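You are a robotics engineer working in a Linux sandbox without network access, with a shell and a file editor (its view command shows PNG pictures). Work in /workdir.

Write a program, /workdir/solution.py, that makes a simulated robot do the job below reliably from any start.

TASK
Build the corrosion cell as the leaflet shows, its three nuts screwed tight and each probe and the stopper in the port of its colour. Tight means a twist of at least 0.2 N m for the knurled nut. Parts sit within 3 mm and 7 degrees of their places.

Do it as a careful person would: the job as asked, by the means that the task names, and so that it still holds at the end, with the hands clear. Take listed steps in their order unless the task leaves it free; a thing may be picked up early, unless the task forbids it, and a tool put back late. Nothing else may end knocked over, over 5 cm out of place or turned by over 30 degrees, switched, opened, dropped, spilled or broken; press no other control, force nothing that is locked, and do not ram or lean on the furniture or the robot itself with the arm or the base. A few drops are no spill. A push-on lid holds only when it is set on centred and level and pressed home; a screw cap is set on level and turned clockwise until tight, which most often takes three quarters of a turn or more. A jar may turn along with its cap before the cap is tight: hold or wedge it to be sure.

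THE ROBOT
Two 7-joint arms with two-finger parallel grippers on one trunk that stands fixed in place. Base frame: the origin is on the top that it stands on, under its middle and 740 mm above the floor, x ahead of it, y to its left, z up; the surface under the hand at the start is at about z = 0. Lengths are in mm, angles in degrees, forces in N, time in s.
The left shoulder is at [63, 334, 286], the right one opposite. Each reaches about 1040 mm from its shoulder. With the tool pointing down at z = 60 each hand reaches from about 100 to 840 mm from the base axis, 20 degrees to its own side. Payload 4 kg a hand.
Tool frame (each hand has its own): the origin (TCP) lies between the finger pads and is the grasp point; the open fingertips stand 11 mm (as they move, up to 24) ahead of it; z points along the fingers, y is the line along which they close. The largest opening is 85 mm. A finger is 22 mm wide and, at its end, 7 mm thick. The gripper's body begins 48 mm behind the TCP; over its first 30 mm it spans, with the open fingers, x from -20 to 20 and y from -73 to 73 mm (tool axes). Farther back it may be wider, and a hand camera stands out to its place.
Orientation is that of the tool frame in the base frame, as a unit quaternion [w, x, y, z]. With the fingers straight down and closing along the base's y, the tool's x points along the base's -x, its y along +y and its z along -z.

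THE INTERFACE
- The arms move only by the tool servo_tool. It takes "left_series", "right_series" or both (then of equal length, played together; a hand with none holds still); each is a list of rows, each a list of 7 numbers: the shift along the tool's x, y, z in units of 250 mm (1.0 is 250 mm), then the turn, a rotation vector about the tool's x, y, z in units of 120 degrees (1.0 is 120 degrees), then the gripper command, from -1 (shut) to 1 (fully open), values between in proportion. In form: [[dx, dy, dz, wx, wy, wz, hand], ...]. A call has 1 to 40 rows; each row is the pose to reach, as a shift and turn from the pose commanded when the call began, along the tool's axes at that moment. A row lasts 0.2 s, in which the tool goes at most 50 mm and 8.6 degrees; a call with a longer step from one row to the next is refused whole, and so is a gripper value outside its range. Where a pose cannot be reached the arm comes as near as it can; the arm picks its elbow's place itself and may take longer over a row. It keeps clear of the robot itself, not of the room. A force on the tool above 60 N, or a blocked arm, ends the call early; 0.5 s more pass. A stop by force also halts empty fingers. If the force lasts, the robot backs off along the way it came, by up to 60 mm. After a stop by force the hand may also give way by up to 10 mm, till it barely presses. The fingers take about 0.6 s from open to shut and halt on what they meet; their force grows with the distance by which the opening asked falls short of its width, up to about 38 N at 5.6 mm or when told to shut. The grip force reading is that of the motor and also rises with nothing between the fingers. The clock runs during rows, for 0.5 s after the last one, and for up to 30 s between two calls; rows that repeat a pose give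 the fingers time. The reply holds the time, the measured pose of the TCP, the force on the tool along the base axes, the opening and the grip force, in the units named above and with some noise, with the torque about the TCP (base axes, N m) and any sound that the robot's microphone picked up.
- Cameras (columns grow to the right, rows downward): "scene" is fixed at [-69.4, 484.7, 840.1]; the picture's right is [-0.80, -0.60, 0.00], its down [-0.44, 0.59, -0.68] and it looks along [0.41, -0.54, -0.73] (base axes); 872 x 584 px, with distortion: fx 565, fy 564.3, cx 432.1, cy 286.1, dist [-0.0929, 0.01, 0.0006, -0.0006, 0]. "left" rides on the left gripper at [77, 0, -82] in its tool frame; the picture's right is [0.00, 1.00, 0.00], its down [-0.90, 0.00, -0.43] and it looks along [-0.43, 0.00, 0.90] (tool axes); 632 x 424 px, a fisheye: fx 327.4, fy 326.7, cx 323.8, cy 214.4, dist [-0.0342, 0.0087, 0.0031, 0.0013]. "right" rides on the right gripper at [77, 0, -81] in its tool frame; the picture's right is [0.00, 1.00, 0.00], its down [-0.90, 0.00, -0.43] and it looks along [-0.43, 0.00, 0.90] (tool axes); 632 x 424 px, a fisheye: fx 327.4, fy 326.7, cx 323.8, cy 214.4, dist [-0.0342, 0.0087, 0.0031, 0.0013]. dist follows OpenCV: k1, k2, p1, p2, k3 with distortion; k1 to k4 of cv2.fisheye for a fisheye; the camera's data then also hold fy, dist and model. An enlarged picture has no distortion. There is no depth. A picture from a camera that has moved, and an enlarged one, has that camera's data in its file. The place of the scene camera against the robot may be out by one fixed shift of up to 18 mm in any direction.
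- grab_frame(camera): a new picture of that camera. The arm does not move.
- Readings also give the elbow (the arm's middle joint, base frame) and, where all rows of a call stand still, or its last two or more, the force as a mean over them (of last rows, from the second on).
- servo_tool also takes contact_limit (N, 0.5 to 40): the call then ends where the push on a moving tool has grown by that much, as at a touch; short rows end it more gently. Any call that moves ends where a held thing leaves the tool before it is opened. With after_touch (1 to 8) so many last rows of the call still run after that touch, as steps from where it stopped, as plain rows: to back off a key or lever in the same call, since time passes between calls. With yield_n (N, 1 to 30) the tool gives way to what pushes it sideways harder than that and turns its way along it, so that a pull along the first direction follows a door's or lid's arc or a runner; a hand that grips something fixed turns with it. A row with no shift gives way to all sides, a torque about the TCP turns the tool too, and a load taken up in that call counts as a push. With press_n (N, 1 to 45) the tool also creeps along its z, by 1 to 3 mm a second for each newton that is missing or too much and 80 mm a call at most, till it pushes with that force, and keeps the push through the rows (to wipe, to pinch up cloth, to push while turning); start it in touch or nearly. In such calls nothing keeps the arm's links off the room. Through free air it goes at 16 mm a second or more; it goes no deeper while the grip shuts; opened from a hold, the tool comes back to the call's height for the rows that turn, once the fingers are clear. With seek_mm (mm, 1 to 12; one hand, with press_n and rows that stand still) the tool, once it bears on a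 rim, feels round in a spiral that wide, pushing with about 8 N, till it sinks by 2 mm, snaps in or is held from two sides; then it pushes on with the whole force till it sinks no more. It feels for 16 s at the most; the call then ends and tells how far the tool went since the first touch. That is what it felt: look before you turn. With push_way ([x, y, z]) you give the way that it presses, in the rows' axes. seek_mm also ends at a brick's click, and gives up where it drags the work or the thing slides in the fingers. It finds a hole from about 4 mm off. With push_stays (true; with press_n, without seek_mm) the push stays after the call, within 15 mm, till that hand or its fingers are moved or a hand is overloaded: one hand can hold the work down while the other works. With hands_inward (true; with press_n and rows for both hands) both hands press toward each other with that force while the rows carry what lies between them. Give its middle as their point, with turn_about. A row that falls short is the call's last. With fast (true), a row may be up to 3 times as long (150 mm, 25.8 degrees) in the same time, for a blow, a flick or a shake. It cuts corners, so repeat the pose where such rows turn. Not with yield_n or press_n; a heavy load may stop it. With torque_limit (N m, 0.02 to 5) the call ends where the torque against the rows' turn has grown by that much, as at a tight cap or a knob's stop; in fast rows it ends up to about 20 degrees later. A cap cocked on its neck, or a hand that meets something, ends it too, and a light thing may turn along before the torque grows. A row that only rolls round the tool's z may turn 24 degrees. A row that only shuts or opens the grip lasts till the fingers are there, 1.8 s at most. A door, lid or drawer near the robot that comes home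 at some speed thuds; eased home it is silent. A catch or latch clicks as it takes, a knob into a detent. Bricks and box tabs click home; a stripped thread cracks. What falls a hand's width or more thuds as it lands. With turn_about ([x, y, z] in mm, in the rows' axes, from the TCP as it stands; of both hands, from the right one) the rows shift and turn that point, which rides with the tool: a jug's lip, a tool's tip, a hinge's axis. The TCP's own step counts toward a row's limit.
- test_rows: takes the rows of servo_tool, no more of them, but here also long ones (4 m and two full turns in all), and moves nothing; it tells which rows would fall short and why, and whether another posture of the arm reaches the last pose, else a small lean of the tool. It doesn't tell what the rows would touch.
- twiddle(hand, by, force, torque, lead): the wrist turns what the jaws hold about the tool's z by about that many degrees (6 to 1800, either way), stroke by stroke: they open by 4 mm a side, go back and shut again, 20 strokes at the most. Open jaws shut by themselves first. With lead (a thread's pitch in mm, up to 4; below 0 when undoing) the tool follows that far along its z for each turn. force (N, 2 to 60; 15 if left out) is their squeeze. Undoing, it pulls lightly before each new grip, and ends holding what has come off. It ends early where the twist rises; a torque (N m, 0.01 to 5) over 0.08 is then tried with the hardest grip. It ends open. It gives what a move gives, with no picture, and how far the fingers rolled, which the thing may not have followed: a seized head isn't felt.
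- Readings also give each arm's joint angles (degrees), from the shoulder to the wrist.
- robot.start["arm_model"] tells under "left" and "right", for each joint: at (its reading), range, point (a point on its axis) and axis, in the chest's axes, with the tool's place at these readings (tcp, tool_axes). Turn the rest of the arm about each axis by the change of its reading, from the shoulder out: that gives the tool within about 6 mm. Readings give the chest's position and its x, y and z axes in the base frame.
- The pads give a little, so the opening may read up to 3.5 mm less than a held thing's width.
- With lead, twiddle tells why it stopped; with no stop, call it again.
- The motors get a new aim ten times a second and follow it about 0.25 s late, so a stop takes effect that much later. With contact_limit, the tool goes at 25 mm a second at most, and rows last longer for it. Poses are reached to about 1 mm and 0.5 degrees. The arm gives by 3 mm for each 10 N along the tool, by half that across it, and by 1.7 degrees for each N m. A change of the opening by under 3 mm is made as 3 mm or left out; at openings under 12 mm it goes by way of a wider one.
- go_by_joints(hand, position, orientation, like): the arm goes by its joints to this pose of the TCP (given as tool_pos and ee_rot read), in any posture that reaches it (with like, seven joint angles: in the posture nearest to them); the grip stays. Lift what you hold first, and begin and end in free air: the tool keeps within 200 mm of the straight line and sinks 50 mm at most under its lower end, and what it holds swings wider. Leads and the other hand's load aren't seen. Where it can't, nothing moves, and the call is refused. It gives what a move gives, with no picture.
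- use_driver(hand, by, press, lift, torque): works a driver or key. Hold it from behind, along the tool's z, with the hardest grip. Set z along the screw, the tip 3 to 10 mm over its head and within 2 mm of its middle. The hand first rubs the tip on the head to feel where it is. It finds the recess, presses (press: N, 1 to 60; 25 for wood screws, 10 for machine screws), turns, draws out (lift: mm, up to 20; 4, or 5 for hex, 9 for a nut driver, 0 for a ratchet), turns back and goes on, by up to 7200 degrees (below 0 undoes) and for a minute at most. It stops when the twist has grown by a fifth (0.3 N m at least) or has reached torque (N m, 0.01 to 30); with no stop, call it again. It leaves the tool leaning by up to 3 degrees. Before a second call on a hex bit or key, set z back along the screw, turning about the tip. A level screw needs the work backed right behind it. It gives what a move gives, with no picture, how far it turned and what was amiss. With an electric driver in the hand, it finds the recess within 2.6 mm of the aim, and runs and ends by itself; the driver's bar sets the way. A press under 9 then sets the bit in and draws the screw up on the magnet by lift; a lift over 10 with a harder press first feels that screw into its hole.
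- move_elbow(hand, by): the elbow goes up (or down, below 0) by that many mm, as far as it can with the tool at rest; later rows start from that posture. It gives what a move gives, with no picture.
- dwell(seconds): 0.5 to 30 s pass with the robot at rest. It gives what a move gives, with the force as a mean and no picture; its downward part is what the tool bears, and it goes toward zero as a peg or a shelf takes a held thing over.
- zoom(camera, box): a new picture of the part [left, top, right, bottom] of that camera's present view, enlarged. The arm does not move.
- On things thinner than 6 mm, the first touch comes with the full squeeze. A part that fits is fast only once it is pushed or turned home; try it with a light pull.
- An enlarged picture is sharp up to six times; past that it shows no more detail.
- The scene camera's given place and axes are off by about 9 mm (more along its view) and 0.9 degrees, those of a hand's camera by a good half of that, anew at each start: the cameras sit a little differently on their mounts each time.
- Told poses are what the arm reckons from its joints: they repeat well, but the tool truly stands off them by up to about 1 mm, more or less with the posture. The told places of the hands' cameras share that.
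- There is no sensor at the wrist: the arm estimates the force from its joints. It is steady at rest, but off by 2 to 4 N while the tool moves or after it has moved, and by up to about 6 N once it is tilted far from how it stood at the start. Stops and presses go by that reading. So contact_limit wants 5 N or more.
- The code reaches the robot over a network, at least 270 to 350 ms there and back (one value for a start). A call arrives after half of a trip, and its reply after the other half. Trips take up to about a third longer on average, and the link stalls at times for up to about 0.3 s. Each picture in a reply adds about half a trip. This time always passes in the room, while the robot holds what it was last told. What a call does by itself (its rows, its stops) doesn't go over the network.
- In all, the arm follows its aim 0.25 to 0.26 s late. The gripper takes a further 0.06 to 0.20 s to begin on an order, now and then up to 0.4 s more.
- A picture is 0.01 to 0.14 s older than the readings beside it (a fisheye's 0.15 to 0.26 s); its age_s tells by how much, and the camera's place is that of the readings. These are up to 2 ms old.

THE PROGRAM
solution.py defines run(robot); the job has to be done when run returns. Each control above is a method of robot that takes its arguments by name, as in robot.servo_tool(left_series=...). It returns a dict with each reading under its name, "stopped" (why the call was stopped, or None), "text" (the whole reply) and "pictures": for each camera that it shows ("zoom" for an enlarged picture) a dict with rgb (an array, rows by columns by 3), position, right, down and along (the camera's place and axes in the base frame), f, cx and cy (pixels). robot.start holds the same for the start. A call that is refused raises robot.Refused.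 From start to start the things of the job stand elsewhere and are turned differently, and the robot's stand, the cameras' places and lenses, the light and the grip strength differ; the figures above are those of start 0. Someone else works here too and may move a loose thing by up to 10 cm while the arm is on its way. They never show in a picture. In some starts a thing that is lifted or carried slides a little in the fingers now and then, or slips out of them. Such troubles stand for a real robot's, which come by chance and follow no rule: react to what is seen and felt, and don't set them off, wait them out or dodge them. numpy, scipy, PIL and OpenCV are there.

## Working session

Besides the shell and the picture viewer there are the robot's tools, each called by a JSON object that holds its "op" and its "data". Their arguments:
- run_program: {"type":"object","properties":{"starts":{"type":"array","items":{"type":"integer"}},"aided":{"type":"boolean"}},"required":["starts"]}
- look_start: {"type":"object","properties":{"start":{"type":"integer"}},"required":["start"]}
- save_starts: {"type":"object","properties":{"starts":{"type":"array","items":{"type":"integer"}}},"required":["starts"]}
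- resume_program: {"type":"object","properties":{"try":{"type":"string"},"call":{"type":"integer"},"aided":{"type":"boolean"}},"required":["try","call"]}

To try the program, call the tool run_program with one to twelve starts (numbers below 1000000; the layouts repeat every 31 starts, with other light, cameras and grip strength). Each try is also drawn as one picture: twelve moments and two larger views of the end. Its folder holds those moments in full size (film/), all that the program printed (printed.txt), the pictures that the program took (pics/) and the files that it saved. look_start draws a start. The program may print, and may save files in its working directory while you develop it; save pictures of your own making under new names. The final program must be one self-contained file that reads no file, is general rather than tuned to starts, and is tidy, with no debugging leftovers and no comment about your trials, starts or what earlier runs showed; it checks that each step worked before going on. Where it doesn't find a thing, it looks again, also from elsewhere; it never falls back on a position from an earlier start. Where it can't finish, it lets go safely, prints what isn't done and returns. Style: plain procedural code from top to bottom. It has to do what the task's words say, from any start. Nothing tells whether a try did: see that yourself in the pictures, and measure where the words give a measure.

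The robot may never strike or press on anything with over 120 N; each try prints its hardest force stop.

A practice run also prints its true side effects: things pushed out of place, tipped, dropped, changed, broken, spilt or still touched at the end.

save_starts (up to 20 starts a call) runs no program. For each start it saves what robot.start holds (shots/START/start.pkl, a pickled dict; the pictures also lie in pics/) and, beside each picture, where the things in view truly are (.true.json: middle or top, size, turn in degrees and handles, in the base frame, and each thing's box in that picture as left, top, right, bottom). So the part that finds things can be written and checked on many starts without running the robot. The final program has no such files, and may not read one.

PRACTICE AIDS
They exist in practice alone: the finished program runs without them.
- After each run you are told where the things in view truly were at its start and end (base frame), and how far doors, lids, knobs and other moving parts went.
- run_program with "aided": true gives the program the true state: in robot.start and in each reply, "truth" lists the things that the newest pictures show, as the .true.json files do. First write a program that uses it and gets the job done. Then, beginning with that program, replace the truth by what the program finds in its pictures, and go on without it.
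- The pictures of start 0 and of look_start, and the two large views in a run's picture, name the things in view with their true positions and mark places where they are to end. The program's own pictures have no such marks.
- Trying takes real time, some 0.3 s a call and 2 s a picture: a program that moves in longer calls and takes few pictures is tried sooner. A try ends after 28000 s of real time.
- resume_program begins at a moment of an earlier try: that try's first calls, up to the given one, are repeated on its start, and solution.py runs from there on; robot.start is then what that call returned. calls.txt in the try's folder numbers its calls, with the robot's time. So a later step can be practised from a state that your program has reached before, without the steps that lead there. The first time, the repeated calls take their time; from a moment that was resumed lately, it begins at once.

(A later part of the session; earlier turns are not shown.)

```bash
cd /workdir; cat src/p5_task.py | sed -n 1,420p
```

```text
# ---------------------------------------------------------------- taking, carrying and setting down

def seat_of(name):
    """Where a part belongs, going by the newest sight of the base or the lid."""
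    base, lid, kind = state.things["base"], state.things["lid"], state.things[name].kind
    if kind == "probe":
        port = PROBES[name][2]
        at = on(lid, SHAPES["lid"].height * UP if port is None else PORT_RADIUS * spoke(port) + LID_THICKNESS * UP)
    elif kind == "nut":
        at = on(lid, STUD_RADIUS * spoke(state.studs[name]) + (SEAT_HEIGHT[kind] - SEAT_HEIGHT["lid"]) * UP)
    else:
        at = on(base, SEAT_HEIGHT[kind] * UP)
    return as_goal(new_thing(name, at, yaw_of(base)), seat=True)


def is_seated(name):
    thing, seat = state.things[name], seat_of(name)
    aligned = tilt_of(thing) < 4 and (name != "lid" or abs(wrap(yaw_of(thing) - yaw_of(seat))) < 3)
    return aligned and np.linalg.norm(thing.at - seat.at) < 2.5


def holds(plan):
    return state.grip[plan.hand] == -1 and opening(plan.hand) > 2 and state.now[plan.hand + "_grasp_force"] > 10


def holds_as_planned(plan):
    """Whether the opening is the thing's width. A makeshift grip may turn the thing, so any width will do for it."""
    return holds(plan) and (plan.makeshift or -3.6 < opening(plan.hand) - plan.width < 2.5)


def hold_on(thing, hand):
    """A thing's place and axes in the tool's frame."""
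    p, R = tool_pose(hand)
    return SimpleNamespace(at=R.T @ (thing.at - p), axes=R.T @ thing.axes)


def square_up(hold, kind, grip):
    """Corrects a hold for the pads having centred the thing and set its axis along their faces."""
    axis, pinch = hold.axes[:, 2], (fingertip(grip.width) - 8) * UP
    R = turn(np.cross(axis, axis * [1, 0, 1]), math.degrees(1))
    hold.at, hold.axes = pinch + R @ (hold.at - pinch), R @ hold.axes
    hold.at[1] = -grip.side * SHAPES[kind].wall


def follow(name, hand):
    """Notes a held thing where the tool now has it."""
    thing, (p, R) = state.things[name], tool_pose(hand)
    thing.at, thing.axes = p + R @ state.hold.at, R @ state.hold.axes


def let_go(hand, way):
    set_opening(hand, opening(hand) + 13)
    p, R = state.aim[hand]
    play(hand, steps((p, R), (p + 25 * way, R), 8) + steps((p + 25 * way, R), (p + 110 * way, R), 30))


def take(name, plan):
    """Looks at a thing from above and from close by, grips it and lifts it. Tells whether it did."""
    thing, hand = state.things[name], plan.hand
    planned = copy_of(thing)
    p, R = grip_pose(thing, plan.take, plan)
    way = way_in(thing.kind, R)
    set_opening(hand, plan.width + plan.play)
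    if not travel(hand, p + HOVER * way, R) or not reaches(hand, p, R):
        return False
    for stand_off in (45, 0):
        note("take", name, stand_off)
        seen = sight(name, look(hand), maybe_upended=True)
        as_planned = seen and apart(thing.at, planned.at) < 6 and np.linalg.norm(rotvec(thing.axes @ planned.axes.T)) < 10
        aim = grip_pose(thing, plan.take, plan)[0] + stand_off * way
        if not as_planned or move(hand, aim, R, contact_limit=12)["stopped"]:
            move(hand, p + HOVER * way, R, step=15)
            if not seen:
                find_again(name, hand)
            return False
    set_opening(hand, 0)
    if not holds_as_planned(plan):
        set_opening(hand, max(opening(hand), plan.width) + 13)
        move(hand, p + HOVER * way, R, step=15)
        return False
    note("gripped", name)
    state.hold, thing.in_port = hold_on(thing, hand), False
    if not plan.makeshift:
        square_up(state.hold, thing.kind, plan)
    move(hand, aim + 110 * way, R, step=15)
    return True


def pose_for(plan):
    """The tool's pose that has the held thing level at the plan's goal."""
    R = tool_axes(plan.leave, plan.lean + plan.tip)
    R = righting(R @ state.hold.axes[:, 2]) @ R
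    if plan.goal.seat and plan.goal.kind == "lid":
        R = turn(UP, yaw_of(plan.goal) - bearing(R @ state.hold.axes[:, 0])) @ R
    return plan.goal.at - R @ state.hold.at, R


def plan_route(name, plan, over_goal, leaving, arriving, twist):
    """How a held thing passes all others on its way to a pose over its goal: best low, and over the bare table.

    The hand climbs to a first pose with the axes leaving, goes from start to end, and comes down from a last pose with
    the axes arriving. It twists either early, from first to start, or late, from end to last.
    """
    hand, shape, here = plan.hand, SHAPES[state.things[name].kind], state.aim[plan.hand]
    load = state.hold.at + drum(shape.radius, -rod_of(name), shape.height, 16) @ state.hold.axes.T
    boxes, rows = np.vstack([hand_boxes(plan.width), [[load.min(0), load.max(0)]]]), obstacles([name])
    bystanders, lowest, best = obstacles([name, *state.cell]), max(here[0][2], over_goal[0][2]), None
    for z in np.arange(lowest, max(lowest, 370) + 1, 15):
        first, last = within_reach(hand, level_with(here[0], z), leaving), within_reach(hand, level_with(over_goal[0], z), arriving)
        climbs = [steps(low, high, 40) for low, high in ((here, first), (over_goal, last))]
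        for early, bow in itertools.product({twist, 0.0}, (0, -70, 70, -140, 140)):
            starts = [(first[0], turn(UP, angle) @ leaving) for angle in np.linspace(0, early, 8)]
            ends = [(last[0], turn(UP, angle) @ arriving) for angle in np.linspace(early - twist, 0, 8)]
            poses = route(hand, starts[-1], ends[0], bow)
            passed = starts + poses + ends + [pose for climb in climbs for pose in climb[len(climb) // 2:]]
            lack = max(0.0, 18 - min(min(room(boxes, *pose, rows), forearm_room(hand, *pose)) for pose in passed))
            cost = lack + z / 50 + abs(bow) / 100 + 0.5 * (early != twist) + 0.4 * overflown(poses, bystanders)
            if cost < cost_of(best):
                best = SimpleNamespace(first=first, start=starts[-1], end=ends[0], last=last, early=early, bow=bow, cost=cost)
        if best.cost < z / 50 + 0.3:
            break
    note("carry", name, best.cost, best.first[0][2], best.bow, best.early, twist)
    return best


def carry(name, plan):
    """Takes a held thing to a place over its goal. Tells whether it got there."""
    hand, kind = plan.hand, state.things[name].kind
    (p0, R0), (p, R) = state.aim[hand], pose_for(plan)
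    p = p + max(plan.goal.entry + 50, 110 - plan.goal.at[2]) * way_in(kind, R)
    leaving, arriving = [tool_axes(heading_of(axes)) if plan.tip else axes for axes in (R0, R)]
    twist = twist_of(hand, p, arriving) - twist_of(hand, p0, leaving)
    twist = twist if (plan.tip or not plan.lean) and abs(twist) > 40 else 0.0
    way = plan_route(name, plan, (p, R), leaving, arriving, twist)
    going = (way.first[0][2] < p0[2] + 2 and not plan.tip) or not move(hand, *way.first, step=25)["stopped"]
    if going and way.early:
        going = swing(hand, *way.start) and holds(plan)
    going = going and not play(hand, route(hand, state.aim[hand], way.end, way.bow))["stopped"]
    if going and way.early != twist:
        going = swing(hand, *way.last) and holds(plan)
    return going and not move(hand, p, R, step=25)["stopped"] and np.linalg.norm(tool_pose(hand)[0] - p) < 10


def sight_load(name, plan):
    """Measures anew how a thing sits in the grip and where its seat is. Tells whether both are still there."""
    hand, kind = plan.hand, state.things[name].kind
    view = look(hand)
    follow(name, hand)
    if not holds(plan):
        return False
    if sight_held(name, view):
        state.hold = hold_on(state.things[name], hand)
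    if plan.goal.seat and kind != "lid" and apart(state.things[name].at, plan.goal.at) < 20:
        if not sight_cell(view) and "lid" not in state.cell:
            return False
        plan.goal = seat_of(name)
    return True


def has_caught(name, plan):
    """Whether a thing that was lowered has stopped short of its goal.

    On the table it may come down with one edge first, and a probe whose rod is well in its hole drops the rest of the way.
    """
    thing = state.things[name]
    highest = plan.goal.at[2] + (12 if not plan.goal.entry else 9 if thing.kind == "probe" else 2)
    follow(name, plan.hand)
    note("touch", name, thing.at - plan.goal.at)
    if thing.at[2] > highest:
        sight_load(name, plan)
    return holds(plan) and thing.at[2] > highest


def set_down(name, plan):
    """Lowers a held thing to its goal by sight and then by touch; where it catches, feels round and tries to the side."""
    thing, hand, entry = state.things[name], plan.hand, plan.goal.entry
    note("over", name)
    if not sight_load(name, plan):
        return False
    for nudge in NUDGES:
        p, R = pose_for(plan)
        move(hand, p + (entry + 10) * UP, R, step=6, contact_limit=12)
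        note("enter", name, nudge)
        if not sight_load(name, plan):
            return False
        p, R = pose_for(plan)
        p = p + turn(UP, heading_of(R)) @ [*nudge, 0]
        above = (p + (entry + 8) * UP, R)
        poses = steps(state.aim[hand], above, 3) + [above] + steps(above, (p - 3 * UP, R), 3)
        play(hand, poses + poses[-1:], contact_limit=8)
        caught = has_caught(name, plan)
        if caught and plan.goal.seat and thing.kind != "probe":
            play(hand, [state.aim[hand]] * 2, press_n=8, seek_mm=3, push_way=(R.T @ -UP).tolist())
            caught = has_caught(name, plan)
        if not caught:
            return holds(plan)
        move(hand, state.aim[hand][0] + (plan.goal.at[2] + entry + 10 - thing.at[2]) * UP, step=6)
    return False


def deliver(name, plan):
    """Carries a held thing to the plan's goal and leaves it there. Tells whether it did; if not, it may still be held."""
    thing, hand = state.things[name], plan.hand
    note("lifted", name)
    arrived = sight_load(name, plan) and carry(name, plan) and set_down(name, plan)
    if holds(plan) and not arrived:
        return False
    follow(name, hand)
    if apart(thing.at, plan.goal.at) < 6:
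        thing.at[2], thing.axes = plan.goal.at[2], righting(thing.axes[:, 2]) @ thing.axes
        thing.in_port = plan.goal.seat and name in PROBES
    if arrived:
        let_go(hand, way_in(thing.kind, state.aim[hand][1]))
    note("after", name)
    if plan.makeshift or not (arrived and sight_left(name, look(hand))):
        find_again(name, hand)
    return arrived


def sight_left(name, view):
    """Checks on a thing that the hand has just left, and on the cell that it may stand in."""
    thing = state.things[name]
    if name != "lid" and apart(thing.at, state.things["base"].at) < PLATE_HALF:
        sight_cell(view)
    return stands_in_port(thing, view) if thing.in_port else sight(name, view)


def study_base(hand, heading):
    """Looks at the base from close above, and for it if it is not there."""
    p, R = grip_pose(seat_of("lid"), heading, new_grip("lid"))
    set_opening(hand, 85)
    note("study", "base")
    if travel(hand, p + 90 * UP, R) and not sight_cell(look(hand)):
        before, parts = state.things["base"], {name: state.things.pop(name) for name in state.cell[1:]}
        find_again("base", hand)
        state.things.update(parts)
        move_cell(before)


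def put_back(name, plan, origin):
    """Returns a held thing that did not go in to where it was taken from."""
    deliver(name, SimpleNamespace(**{**vars(plan), "leave": plan.take, "tip": 0.0, "goal": as_goal(origin)}))
    if holds(plan):
        raise Unfinished(f"the {name} goes neither to its seat nor back")
    if "lid" not in state.cell:
        study_base(plan.hand, plan.leave)


def mend_cell(plan):
    """Checks that a fall has not knocked the open cell's topmost part from its seat, and fits that part anew if it has."""
    name = state.cell[-1]
    study_base(plan.hand, plan.leave)
    note("mend", name)
    view = look(plan.hand)
    if not (sight(name, view) and has_its_colour(state.things[name], [view]) and is_seated(name)):
        find_again(name, plan.hand)
        if not is_seated(name):
            fit_part(state.cell.pop(), fell=True)


def fit_part(name, fell=False):
    """Brings a part to its seat, by way of the table where no one grip does it, and tries again after a mishap."""
    shunned = []
    for _ in range(24):
        plan = plan_move(name, seat_of(name), shunned)
        if not plan:
            raise Unfinished(f"no grip reaches the {name}")
        note("plan", name, plan)
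        origin = copy_of(state.things[name])
        if plan.goal.seat and name in ("cap", "tube", "lid") and apart(origin.at, plan.goal.at) > SHAPES[name].radius + 20:
            if fell:
                mend_cell(plan)
                fell = False
                continue
            if name == "lid":
                study_base(plan.hand, plan.leave)  # The lid will hide it.
                plan.goal = seat_of(name)
        if take(name, plan):
            arrived = deliver(name, plan)
            if arrived and is_seated(name):
                state.cell.append(name)
                return
            fell = fell or not (arrived or holds(plan))
            if holds(plan):
                put_back(name, plan, origin)
        shunned = shunned + [plan] if apart(origin.at, state.things[name].at) < 6 else []
    raise Unfinished(f"the {name} does not go to its seat")


# ---------------------------------------------------------------- the nuts

def stroke(hand, back, forth=0.0, sink=0.0):
    """Opens, rolls back, shuts on the nut and turns it clockwise."""
    p, R = state.aim[hand]
    loose = (SHAPES["nut"].width + 10) / 42.5 - 1
    out = np.linspace(0, back, math.ceil(back / 22.5) + 1).tolist() + [back]
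    home = np.linspace(0, 1, math.ceil(forth / 22.5) + 1).tolist() + [1.0]
    rows = [[0, 0, 0, 0, 0, -angle / 120, loose] for angle in out]
    rows += [[0, 0, share * sink / 250, 0, 0, (share * forth - back) / 120, -1] for share in home]
    reply = ask("servo_tool", **{hand + "_series": rows})
    state.grip[hand] = -1.0
    track(hand, p + sink * R[:, 2], R @ turn(UP, forth - back), sure=not reply["stopped"])


def view_of_stud(name, hand):
    """A new view of a nut on its stud, with the cell and so the stud measured anew."""
    view = look(hand)
    sight_cell(view)
    state.things[name].at = level_with(seat_of(name).at, state.things[name].at[2])
    return view


def stand_over(name, hand, p, R):
    """Takes the open hand to a place over a nut on its stud, and measures the nut from there."""
    set_opening(hand, SHAPES["nut"].width + 13)
    if not travel(hand, p + 60 * UP, R):
        raise Unfinished(f"the {hand} arm finds no way to the {name}")
    note("stand", name)
    if not sight(name, view_of_stud(name, hand)):
        raise Unfinished(f"the {name} is not seen on its stud")


def draw_home(hand, p, R):
    """A short stroke with the fingertips resting on the lid, which takes a nut further than a free grip does."""
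    move(hand, p, R @ turn(UP, -30))
    move(hand, p - 12 * UP, step=2, contact_limit=8)
    note("home", tool_pose(hand)[0] - p)
    stroke(hand, 0, 60, sink=1.0)
    set_opening(hand, SHAPES["nut"].width + 13)
    move(hand, p, step=4)


def turn_nut(name, stance, degrees, home=False):
    """Turns a nut on its stud, stroke by stroke, and measures its height afterward."""
    nut, hand = state.things[name], stance.hand
    stand_over(name, hand, *grip_pose(nut, stance.heading, stance))
    p, R = grip_pose(nut, stance.heading, stance)
    if move(hand, p, R, contact_limit=12)["stopped"]:
        raise Unfinished(f"the fingers do not get round the {name}")
    count = math.ceil(degrees / (2 * stance.sweep))
    sweep, sink = degrees / count, min(PITCH * degrees / 360, max(0.0, thread_left(name)))
    for k in range(count):
        stroke(hand, sweep if k else sweep / 2, sweep, sink / count)
        if not holds_as_planned(stance):
            raise Unfinished(f"the {name} is no longer between the fingers")
    weak = state.now[hand + "_grasp_force"] < FIRM_GRIP
    set_opening(hand, SHAPES["nut"].width + 13)
    for _ in range(home * (1 + weak)):
        draw_home(hand, p, R)
    move(hand, state.aim[hand][0] + 60 * UP, step=15)
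    nut.at = nut.at - sink * UP
    note("turned", name)
    sight_height(name, view_of_stud(name, hand))


def press_along(hand, shift):
    """Shifts the aim of a tool that presses on a nut's rim. The arm is springy, so the tool lags behind."""
    p, R = state.aim[hand]
    poses = steps((p, R), (p + shift, R), 4)
    return play(hand, poses + poses[-1:] * 2, press_n=RIM_PRESS, push_way=(R.T @ -UP).tolist())


def push_nut(name):
    """Presses the shut fingertips on a nut's rim and pushes it round. Tells whether it is down and bears the twist asked for."""
    nut, push = state.things[name], plan_push(name)
    hand, along = push.hand, spoke(push.way)
    stand_over(name, hand, *rim_pose(nut, push))
    p, R = rim_pose(nut, push)
    set_opening(hand, 0)
    move(hand, p + 8 * UP, R, step=15)
    move(hand, p - 6 * UP, R, step=2, contact_limit=8)
    reply = press_along(hand, 0 * along)
    start, pushed, slid, twist = tool_pose(hand)[0], 0.0, 0.0, 0.0
    nut.at = nut.at + (start[2] - p[2]) * UP
    note("rim", name, push, start - p, thread_left(name))
    while not reply["stopped"] and twist < 1.4 * TIGHT and slid < 6 and pushed < 40:
        reply = press_along(hand, 4 * along)
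        pushed, slid = pushed + 4, (tool_pose(hand)[0] - start) @ along
        twist = max(twist, -along @ reply[hand + "_wrist_force"] * SHAPES["nut"].radius / 1000)
        note("slid", name, pushed, slid, np.array(reply[hand + "_wrist_force"]) @ np.array([along, spoke(push.way + 90), UP]).T)
    if not reply["stopped"]:
        press_along(hand, (slid - pushed) * along)
    move(hand, state.aim[hand][0] + 60 * UP, step=6)
    note("pushed", name, twist)
    return twist >= TIGHT and -THREAD < thread_left(name) < THREAD / 2


def thread_left(name):
    """How far a nut stands above the lid."""
    return state.things[name].at[2] - state.things["lid"].at[2] - LID_THICKNESS


def handiest_nut(stud):
    """Of the nuts that are not on a stud yet, the one that is easiest to bring to this one."""
    options = []
    for name in [name for name in NUTS if name not in state.studs]:
        state.studs[name] = stud
        plan = plan_move(name, seat_of(name), ())
        del state.studs[name]
        options.append((cost_of(plan) + 30 * bool(plan and not plan.goal.seat), name))
    return min(options)[1]


def fit_nuts():
    """Runs all three nuts down to just short of the lid, so that it is not pulled askew, then tightens them in turn."""
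    stances = {}
    for stud in STUD_BEARINGS:
        name = handiest_nut(stud)
        state.studs[name] = stud
        fit_part(name)
        stances[name] = plan_stance(name)
        turn_nut(name, stances[name], 360 * THREAD / PITCH - 120)
    loose = list(state.studs)
    for name in loose:
        turn_nut(name, stances[name], 540)
    for degrees in (180, 720, 720, 720):
        for name in loose:
            turn_nut(name, stances[name], degrees, home=True)
        loose = [name for name in loose if not push_nut(name)]
    if loose:
```

```bash
cd /workdir; sed -n 420,460p src/p5_task.py; cat src/p4_find.py
```

```text
    if loose:
        print(f"Turned home, but not felt to be tight: {', '.join(loose)}.")


# ---------------------------------------------------------------- the job

def begin(robot):
    state.robot, state.now = robot, robot.start
    state.aim = {hand: tool_pose(hand) for hand in HANDS}
    state.trust, state.grip = dict.fromkeys(HANDS, 1), dict.fromkeys(HANDS, 1.0)
    state.parked, state.calibrated = dict.fromkeys(HANDS, False), dict.fromkeys(HANDS, False)
    state.mounts = {hand: np.zeros(6) for hand in HANDS}
    state.things, state.cell, state.studs, state.table_tone = {}, ["base"], {}, {}


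def clear_hands():
    """Sets down by touch whatever a hand still holds, and takes both hands away."""
    for hand in HANDS:
        if state.grip[hand] == -1 and opening(hand) > 1.5:
            move(hand, level_with(state.aim[hand][0], 20), step=5, contact_limit=8)
            let_go(hand, UP)
    for hand in HANDS:
        park(hand)


def run(robot):
    begin(robot)
    to_do = ["disc", "cap", "tube", "lid", "nuts", *PROBES]
    try:
        survey()
        while to_do:
            if to_do[0] == "nuts":
                fit_nuts()
            else:
                fit_part(to_do[0])
            del to_do[0]
    except (Unfinished, robot.Refused) as trouble:
        print(f"Stopped: {trouble}. Not done: {', '.join(to_do)}.")
    clear_hands()
# ---------------------------------------------------------------- finding things by their colours

def tone_of(rgb):
    """Log brightness, log red over green and log blue over green."""
    return np.log(np.stack([rgb.mean(-1), rgb[..., 0] / rgb[..., 1], rgb[..., 2] / rgb[..., 1]], -1))


def tones(view):
    """The picture's tones. Notes the table's tone too, which stands in for views that show too little of the table."""
    if not hasattr(view, "tones"):
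        view.tones = tone_of(cv2.GaussianBlur(view.rgb, (0, 0), 0.8) + 1)
        places = grid(np.arange(60, 480, 12), np.arange(-380, 440, 12), [0])
        places = places[visible(view, places)]
        if len(places) > 150 or view.hand not in state.table_tone:
            state.table_tone[view.hand] = np.median(sample(view.tones, project(view, places)[None])[0], axis=0)
        view.table_tone = state.table_tone[view.hand]
    return view.tones


def likeness(view, colour):
    """How well each pixel matches a colour, from 0 to 1. The mirror disc has no colour of its own, only an edge.

    A colour is reckoned in several shades, since it fades where a bright picture clips.
    """
    tone = tones(view)
    if colour == "edge":
        slope = np.hypot(*np.gradient(tone[..., 0]))
        return slope ** 2 / (slope ** 2 + 0.02 ** 2)
    middle, spread = np.array(COLOURS[colour])
    brightness, red, blue = np.exp(view.table_tone + middle)
    rgb = np.array([red, 1, blue]) * 3 * brightness / (red + 1 + blue)
    shades = tone_of(np.minimum(np.outer(np.exp(np.linspace(-0.3, 0.3, 13)), rgb), 256))
    misses = [tone[..., 0] - shades[6, 0]] + [tone[..., k] - np.interp(tone[..., 0], shades[:, 0], shades[:, k]) for k in (1, 2)]
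    return np.exp(-0.5 * sum((miss / s) ** 2 for miss, s in zip(misses, spread))).astype(np.float32)


def band(inner, outer, z):
    return np.vstack([circle(radius, z, int(3 * radius) + 6) for radius in np.linspace(inner, outer, 4)])


def paint_of(thing):
    if thing.kind == "tube" and underside(thing) > PLATE_TOP / 2:  # The plate shows through it.
        return "dark teal"
    return PROBES[thing.name][0] if thing.kind == "probe" else PAINTS[thing.kind]


def template(thing):
    """Where a thing shows a colour (weight above 0) and where it does not: a list of colour, level points, weight."""
    kind = thing.kind
    side = np.linspace(-1, 1, 30)
    plate, rim = grid(side, side, [0]), np.vstack([grid(side, [-1, 1], [0]), grid([-1, 1], side, [0])])
    if kind == "base":
        word = grid(np.arange(-24, 25, 2), [-76, -74, -72], [PLATE_TOP])
        return [("plate", 80 * plate + PLATE_TOP * UP, 0.7), ("plate", 96 * rim + PLATE_TOP * UP, -0.7),
                ("plate", word, -0.15), ("brass", circle(23, RING_TOP, 60), 0.5)]
    if kind == "holder":
        top = np.array([*HOLDER_HALF, 0])
        return [("grey", 0.9 * top * plate + HOLDER_TOP * UP, 0.6), ("grey", (top + 25) * rim + HOLDER_TOP * UP, -0.6),
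                ("edge", top * rim + HOLDER_TOP * UP, 0.8), ("edge", (top - 9) * rim + HOLDER_TOP * UP, -0.8)]
    if kind == "leaflet":
        slope, across = np.array([0, LEAFLET_DEPTH / LEAFLET_TOP, 1]), grid(np.arange(-200, 201, 5), [0], [0])
        beside = grid([-240, -230, -220, 220, 230, 240], [0], [0])
        layers = [("cream", across - [0, 15, 0], -0.3), ("cream", across + (LEAFLET_TOP + 20) * slope, -0.2)]
        for z in (10, LEAFLET_TOP / 2, LEAFLET_TOP - 10):
            layers += [("cream", across + z * slope, 0.4), ("cream", beside + z * slope, -0.2)]
        return layers
    if kind == "lid":
        rings = [(f"{paint} ring", PORT_RADIUS * spoke(port) + band(7, 11, LID_THICKNESS), 0.25)
                 for paint, _, port in PROBES.values() if f"{paint} ring" in COLOURS]
        return rings + [("white", band(52, 64, LID_THICKNESS), 0.5), ("white", band(92, 100, LID_THICKNESS), -0.5)]
    shape, colour = SHAPES[kind], paint_of(thing)
    if lie_of(thing) == 90:
        inner = shape.radius if kind == "disc" else min(shape.radius, shape.height / 2)
        outer = math.hypot(shape.radius, shape.height / 2)
        return [(colour, band(1, 0.8 * inner, shape.radius), 1.0), (colour, band(outer + 6, outer + 13, shape.radius), -1.0)]
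    if kind == "tube":
        return [(colour, band(48, 56, 40), 1.2), (colour, band(85, 100, 40), -0.6), (colour, band(2, 20, 40), -0.6)]
    if kind == "disc":
        return [(colour, circle(shape.radius, shape.height, 60), 1.3), (colour, band(2, 13, shape.height), -1.0),
                (colour, band(30, 38, shape.height), -0.5)]
    return [(colour, band(BORES.get(kind, 2) + 2, shape.radius - 2, shape.height), 1.0),
            (colour, band(shape.radius + 9, shape.radius + 16, shape.height), -1.0)]


def colour_map(views, colour, z):
    """A plan of the level z: how well each cell matches the colour in the views that show it."""
    cells = grid(MAP_X, MAP_Y, [z]).reshape(len(MAP_X), len(MAP_Y), 3)
    total, weight = np.zeros((2, len(MAP_X), len(MAP_Y)), np.float32)
    for view in views:
        coarse = cells[1::3, 1::3].reshape(-1, 3)
        shown = visible(view, coarse) * (400 / np.linalg.norm(coarse - view.eye, axis=1)) ** 3
        shown = cv2.resize(shown.reshape(cells[1::3, 1::3].shape[:2]), total.shape[::-1])
        total += shown * sample(likeness(view, colour), project(view, cells))
        weight += shown
    return total / (weight + 0.1)


def candidates(name, views, level=0.0, lie=0, lift=0.0):
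    """The free places at a level over which the views, laid over each other, look most like that thing."""
    thing = laid(name, level * UP, lie)
    layers, maps = template(thing), {}
    for colour, points, _ in layers:
        if (colour, points[0, 2]) not in maps:
            maps[colour, points[0, 2]] = colour_map(views, colour, level + lift + points[0, 2])
    yaws = {"base": np.arange(0, 360, 6), "lid": np.arange(0, 360, 10), "holder": np.arange(0, 180, 5),
            "leaflet": np.arange(-160, -19, 4)}.get(thing.kind, [0])
    scores = np.zeros((len(yaws), len(MAP_X), len(MAP_Y)), np.float32)
    for score, yaw in zip(scores, yaws):
        for colour, points, weight in layers:
            cells = np.rint((points @ turn(UP, yaw).T)[:, :2] / MAP_STEP).astype(int)
            reach = np.abs(cells).max()
            kernel = np.zeros((2 * reach + 1, 2 * reach + 1), np.float32)
            np.add.at(kernel, tuple((cells + reach).T), weight / len(points))
            score += cv2.filter2D(maps[colour, points[0, 2]], -1, kernel, borderType=cv2.BORDER_CONSTANT)
    places, found = grid(MAP_X, MAP_Y, [level]), []
    margin = 9 if name == "disc" and lie else 1  # On its rim it is a mere knot of edges, as is the border of any known thing.
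    best = (scores.max(0) * ndimage.minimum_filter(is_free(places).reshape(scores.shape[1:]), margin)).ravel()
    while len(found) < 4 and best.max() > max(0.15, 0.55 * found[0].score if found else 0):
        i = best.argmax()
        found.append(new_thing(name, places[i] + lift * UP, yaws[scores.reshape(len(yaws), -1)[:, i].argmax()]))
        found[-1].score = float(best[i])
        best[np.linalg.norm(places - places[i], axis=1) < (1.8 * SHAPES[thing.kind].radius if thing.kind in SHAPES else 100)] = 0
    return found


def is_free(places):
    """Which places lie on the table, the base, the holder or the lid, with no known thing on them but the open cell's parts."""
    faces, sky = [solids(thing)[0] for thing in state.things.values() if thing.kind in ("base", "holder", "lid")], 1e6 * UP
    taken = hidden(places + UP, sky, known_solids(() if "lid" in state.cell else state.cell[1:]))
    return ~taken & ((places[:, 2] < 3) | hidden(places - 3 * UP, sky, faces))


def best_views(thing, views):
    worth = [seen_edges(thing, view)[1] / np.linalg.norm(view.eye - thing.at) for view in views]
    return [views[i] for i in np.argsort(worth)[::-1][:3]]


def locate(name, views):
    """Looks for a thing where it stands before the work, and notes it where the views bear it out best."""
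    fits = []
    for spot in candidates(name, views, HOLDER_TOP if name in PROBES else 0.0):
        nearest = best_views(spot, views)
        fit = fit_edges(fit_edges(spot, nearest, sliding(spot, 10, 5)), nearest, sliding(spot, 2, 1))
        note("candidate", name, fit.at, yaw_of(fit), fit.score, fit.support)
        if fit.support > LEAST_SUPPORT[fit.kind] and is_free(fit.at[None])[0]:
            fits.append(fit)
    if fits:
        state.things[name] = max(fits, key=lambda fit: fit.score * fit.support ** 2)


def colour_at(points, colour, views):
    """How well the views show a colour at these points."""
    return np.median([sample(likeness(view, colour), project(view, points)[None]).mean() for view in views])


def has_its_colour(thing, views):
    shape, colour = SHAPES[thing.kind], paint_of(thing)
    points = on(thing, circle(max(0.7 * shape.radius, shape.wall), 0.75 * shape.height, 24))
    return colour == "edge" or colour_at(points, colour, views) > 0.1


def stands_in_port(probe, view):
    """Whether the top of a probe's handle shows where it belongs. Its edges tell little against the port's ring."""
    top = on(probe, circle(0.77 * SHAPES["probe"].radius, SHAPES["probe"].height, 24))
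    share = (sample(likeness(view, paint_of(probe)), project(view, top)[None]) > 0.1).mean()
    note("in_port", probe.name, share)
    return share > 0.55


def adopt(fit):
    """Notes a fit as the thing's place, if the pictures bear it out."""
    note("fit", fit.name, fit.at, fit.at - state.things[fit.name].at, yaw_of(fit), tilt_of(fit), fit.support)
    if fit.support < LEAST_SUPPORT[fit.kind]:
        return False
    state.things[fit.name].at, state.things[fit.name].axes = fit.at, fit.axes
    return True


def sight(name, view, maybe_upended=False):
    """Measures anew where a resting thing is; tells whether it is still there."""
    thing = state.things[name]
    freedoms = sliding(thing, 8, 2) + [shift(UP, 0, 1.0)] * (thing.kind in ("base", "lid"))
    fit = fit_edges(thing, [view], freedoms)
    if maybe_upended and thing.kind in UPENDED_BONUS and lie_of(thing) == 0:
        both = fit, fit_edges(upended(thing), [view], freedoms)
        fit = max(both, key=lambda fit: fit.support + UPENDED_BONUS[fit.kind] * (lie_of(fit) == 180))
    return (thing.kind != "probe" or has_its_colour(fit, [view])) and adopt(fit)


def move_cell(before):
    """Takes all that is in the cell along with the one part whose place has just been measured anew."""
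    after = state.things[before.name]
    swivelled = after.axes @ before.axes.T
    for part in [state.things[name] for name in state.cell if name != before.name]:
        part.at, part.axes = after.at + swivelled @ (part.at - before.at), swivelled @ part.axes


def sight_cell(view):
    """Measures anew where the cell is, by its lid or else by its base."""
    before = copy_of(state.things["lid" if "lid" in state.cell else "base"])
    seen = sight(before.name, view)
    move_cell(before)
    return seen


def sight_height(name, view, play=0.3):
    """Measures anew how high a thing is that can only move up and down: on a stud or between the fingers."""
    thing = state.things[name]
    return adopt(fit_edges(thing, [view], [shift(UP, 12, 5.0), shift([1, 0, 0], play, play), shift([0, 1, 0], play, play)]))


def sight_held(name, view):
    """Measures anew how a thing sits between the fingers. The lid's weight can also swing it."""
    if name != "lid":
        return sight_height(name, view)
    ahead, across = spoke(heading_of(view.R)), view.R[:, 1]
    freedoms = [shift(UP, 12, 8), shift(ahead, 0, 2), shift(across, 0, 1), swivel(across, 8, 4), swivel(ahead, 0, 2), swivel(UP, 8, 4)]
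    return adopt(fit_edges(state.things[name], [view], freedoms, pivot=view.p + 20 * view.R[:, 2]))


# ---------------------------------------------------------------- surveying the table

def sweep(radius, twist=0.0):
    """Views of the whole table from high up, three from each hand."""
    views = []
    for hand in HANDS:
        for outward in (-55, -5, 40):
            if travel(hand, *around(hand, outward, radius, 420, twist, lean=-14)):
                note("survey", hand, outward)
                views.append(look(hand))
    return views


def views_over(hand, at, stations, most=math.inf):
    """Views of a place from stations over it, each a height, a twist of the hand and a shift along the tool's x and y."""
    views, rows = [], obstacles()
    for z, twist, x, y in stations:
        R = tool_axes(bearing(at - SHOULDER[hand]) + twist)
        p, R = within_reach(hand, level_with(at + R @ [x, y, 0], z), R)
        if len(views) < most and clearance(p, R, 85, UP, rows) > 15 and (swing if views and z > 214 else travel)(hand, p, R):
            note("cal", hand, z, twist)
            views.append(look(hand))
    return views


def calibrate(views):
    """Finds the base roughly, and then on it how both cameras sit. Adds the views taken for that."""
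    stations = [(330, -90, 0, -70), (330, 0, -70, 0), (330, 90, 40, 70), (215, 120, 0, 30),
                (215, 60, -60, -30), (215, 0, 20, -30), (215, -60, -60, 30), (215, -120, 0, 0)]
    for base in candidates("base", views)[:2]:
        state.things["base"] = base
        for hand in HANDS[::-1]:
            if not state.calibrated[hand]:
                close = views_over(hand, base.at, stations)
                if not fit_mount(hand, close):
                    break
                views += close
        del state.things["base"]
    for view in views:
        mount(view, state.mounts[view.hand])
    return all(state.calibrated.values())


def locate_all(names, views):
    """Looks for those of these things that are not known; tells whether all are known then."""
    for name in names:
        if name not in state.things:
            locate(name, views)
    return all(name in state.things for name in names)


def survey():
    """Finds the whole kit, looking again from elsewhere for what is missing."""
    names = [*FIXTURES, "lid", "cap", "tube", *NUTS, "disc", *PROBES]
    views = [make_view(hand, state.robot.start["pictures"][hand], tool_pose(hand)[0], opening(hand)) for hand in HANDS]
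    for hand in HANDS:
        p, R = state.aim[hand]
        move(hand, level_with(p, max(p[2], 400)), step=40)
    for radius, twist in SWEEPS:
        views += sweep(radius, twist)
        if (all(state.calibrated.values()) or calibrate(views)) and locate_all(names, views):
            feet = [rows[rows[:, 2] < 25] for rows in [robot_body(), *map(body, state.things.values())]]
            state.table = ConvexHull(np.vstack(feet)[:, :2]).equations
            return
    raise Unfinished("not found: " + ", ".join(name for name in names if name not in state.things))


# ---------------------------------------------------------------- finding what was moved or has fallen

def tumbling(thing):
    """The freedoms of a thing that may rest on anything."""
    tips = [swivel(UP, 0, 5), swivel(thing.axes[:, 1], 12, 15)] if lie_of(thing) == 90 else [swivel(axis, 10, 10) for axis in np.eye(3)[:2]]
    return [shift([1, 0, 0], 0, 5), shift([0, 1, 0], 0, 5), shift(UP, 10, 10), *tips] + [swivel(UP, 0, 5)] * (thing.kind == "lid")


def guesses(spot, lies):
    """The ways in which a thing can rest at a spot with these lies: flat, lying, or with one side up on something."""
    flat = [laid(spot.name, spot.at, lie, yaw=yaw_of(spot)) for lie in lies if lie != 90]
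    lying = [laid(spot.name, spot.at, 90, toward) for toward in range(0, 360, 15) if 90 in lies]
    propped = [laid(spot.name, spot.at, abs(lie - 10), toward, yaw_of(spot)) for lie in lies if lie != 90 for toward in range(0, 360, 45)]
    return flat + lying + propped * (spot.kind != "probe")


def likely_spots(name, views):
    """Where the colours hint at a thing on all that it can have fallen on, the best first: each a score and guesses."""
    thing, spots = new_thing(name, [0, 0, 0]), []
    for level in [0.0, PLATE_TOP, HOLDER_TOP] + [lid.at[2] + LID_THICKNESS for lid in state.things.values() if lid.kind == "lid"]:
        if thing.kind == "probe":  # It lies, stands on its rod, or has its rod in a hole.
            ways = [(90, 0.0, (90,)), (0, rod_of(name), (0,))] + ([(0, 0.0, (0,))] if level > rod_of(name) + 5 else [])
        else:
            ways = [(lie, 0.0, SHAPES[thing.kind].lies) for lie in SHAPES[thing.kind].lies[:2]]
        if name == "lid" and level == PLATE_TOP:  # It can hang over the tube's rim, or lie on the studs.
            ways += [(0, z - level, (0,)) for z in (SEAT_HEIGHT["lid"] - 6, STUD_TOP)]
        for lie, lift, lies in ways:
            spots += [(spot.score, guesses(spot, lies)) for spot in candidates(name, views, level, lie, lift)]
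    return sorted([spot for spot in spots if off_table(spot[1][0].at) < 180], key=lambda spot: -spot[0])


def is_buried(thing):
    """Whether a thing would be inside the holder or the leaflet, but for a rod in its hole."""
    points = np.array([middle_of(thing), on(thing, -rod_of(thing.name) * UP) if lie_of(thing) == 90 else middle_of(thing)])
    return hidden(points, 1e6 * UP, [solids(state.things[name])[0] for name in ("holder", "leaflet")]).any()


def evidence(fit):
    """How much speaks for a fit. One that is not propped up is the likelier."""
    if is_buried(fit):
        return -math.inf
    level = min(abs(tilt_of(fit) - lie) for lie in (0, 90, 180)) < 0.01
    return (fit.support - LEAST_SUPPORT[fit.kind] * (0.84 if level else 1.0)) * fit.count


def fit_fallen(guessed, views):
    """Of these ways for a thing to rest, the one that the views bear out best."""
    views, floor = best_views(guessed[0], views), underside(guessed[0]) - 1 - SHAPES[guessed[0].kind].radius / 25
    fits = loose = sorted([fit_edges(guess, views, sliding(guess, 10, 8), middle_of(guess)) for guess in guessed], key=evidence)[::-1]
    for most in (5, 2) if len(fits) > 1 else ():
        loose = sorted([fit_edges(fit, views, tumbling(fit), middle_of(fit)) for fit in loose[:most]], key=evidence)[::-1]
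        fits = fits + [fit for fit in loose if underside(fit) > floor]
    best = max(fits, key=evidence)
    note("candidate", best.name, guessed[0].at, "best", middle_of(best), tilt_of(best), best.support, best.count)
    return best


def close_views(thing):
    """Views of a thing from close by and from three sides."""
    shape, at, views = SHAPES[thing.kind], middle_of(thing), []
    height = max(170, at[2] + 100 + shape.radius)
    for hand in sorted(HANDS, key=lambda hand: abs(apart(at, SHOULDER[hand]) - 420)):
        if len(views) < 3:
            set_opening(hand, 85)
            views += views_over(hand, at, [(height, twist, x, 0) for x in (20, 90) for twist in (0, 110, -110, 55, -55)], 3 - len(views))
    return views


def is_empty_seat(disc, views):
    """Whether what looks like the disc is only its seat, in which the bare plate shows."""
    middle, bare = middle_of(disc), colour_at(on(disc, band(2, 12, SHAPES["disc"].height)), "plate", views)
    return apart(middle, state.things["base"].at) < 15 and (middle[2] < PLATE_TOP + 5 or bare > min(disc.support, 0.7))


def is_genuine(fit, views):
    """Whether a fit has its thing's colour, and is not some known thing."""
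    views, others = best_views(fit, views), [thing for thing in state.things.values() if thing.kind in ("nut", "probe")]
    if is_buried(fit) or (fit.name == "disc" and is_empty_seat(fit, views)):
        return False
    return all(np.linalg.norm(middle_of(fit) - middle_of(other)) > 15 for other in others) and has_its_colour(fit, views)


def is_new(guessed, earlier):
    return all(len(guessed) != len(other) or np.linalg.norm(guessed[0].at - other[0].at) > 8 for other in earlier)


def search(lost, views, tried):
    """Looks for a thing where it was and wherever it can have fallen, then at the likeliest new spots from close by."""
    options, fits = [], []
    for score, guessed in [(0.6, [lost])] + likely_spots(lost.name, views):
        if len(options) < 9 and is_new(guessed, tried + [other for _, _, other in options]):
            fit = fit_fallen(guessed, views)
            options.append((score * fit.support ** 2 * math.sqrt(fit.count) * (0.2 + is_genuine(fit, views)), fit, guessed))
    for _, rough, guessed in sorted(options, key=lambda option: -option[0])[:3]:
        views += close_views(rough)
        tried.append(guessed)
        fit = fit_fallen(guessed, views)
        if fit.support > LEAST_SUPPORT[fit.kind] and is_genuine(fit, views):
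            fits.append(fit)
            if fit.support > 1.6 * LEAST_SUPPORT[fit.kind]:
                break
    return fits


def find_again(name, hand):
    """Looks for a thing that may not be where it was: first from over that place, then all over the table."""
    note("find_again", name)
    rise(hand)
    set_opening(hand, 85)
    lost, moved, tried, fits = state.things.pop(name), [], [], []
    views = views_over(hand, lost.at, [(330, twist, x, y) for twist, x, y in ((0, -60, 0), (70, -30, 90), (-70, -30, -90))])
    if name == "base":
        moved = [name]
    elif name in PROBES and views and apart(lost.at, state.things["holder"].at) < HOLDER_HALF[0] and not sight("holder", views[0]):
        moved = ["holder"] + [other for other in PROBES if other not in (name, *state.cell)]
        state.things = {other: thing for other, thing in state.things.items() if other not in moved}
    for more in (None, *SWEEPS):
        views += sweep(*more) if more else []
        if locate_all(moved, views):
            if name in moved:
                return
            fits += search(lost, views, tried)
            if any(fit.support > 1.35 * LEAST_SUPPORT[fit.kind] for fit in fits):
                break
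    if not fits:
        raise Unfinished(f"the {name} is nowhere to be seen")
    state.things[name] = max(fits, key=evidence)
    note("found", name, state.things[name].at, state.things[name].axes[:, 2], state.things[name].support)
```

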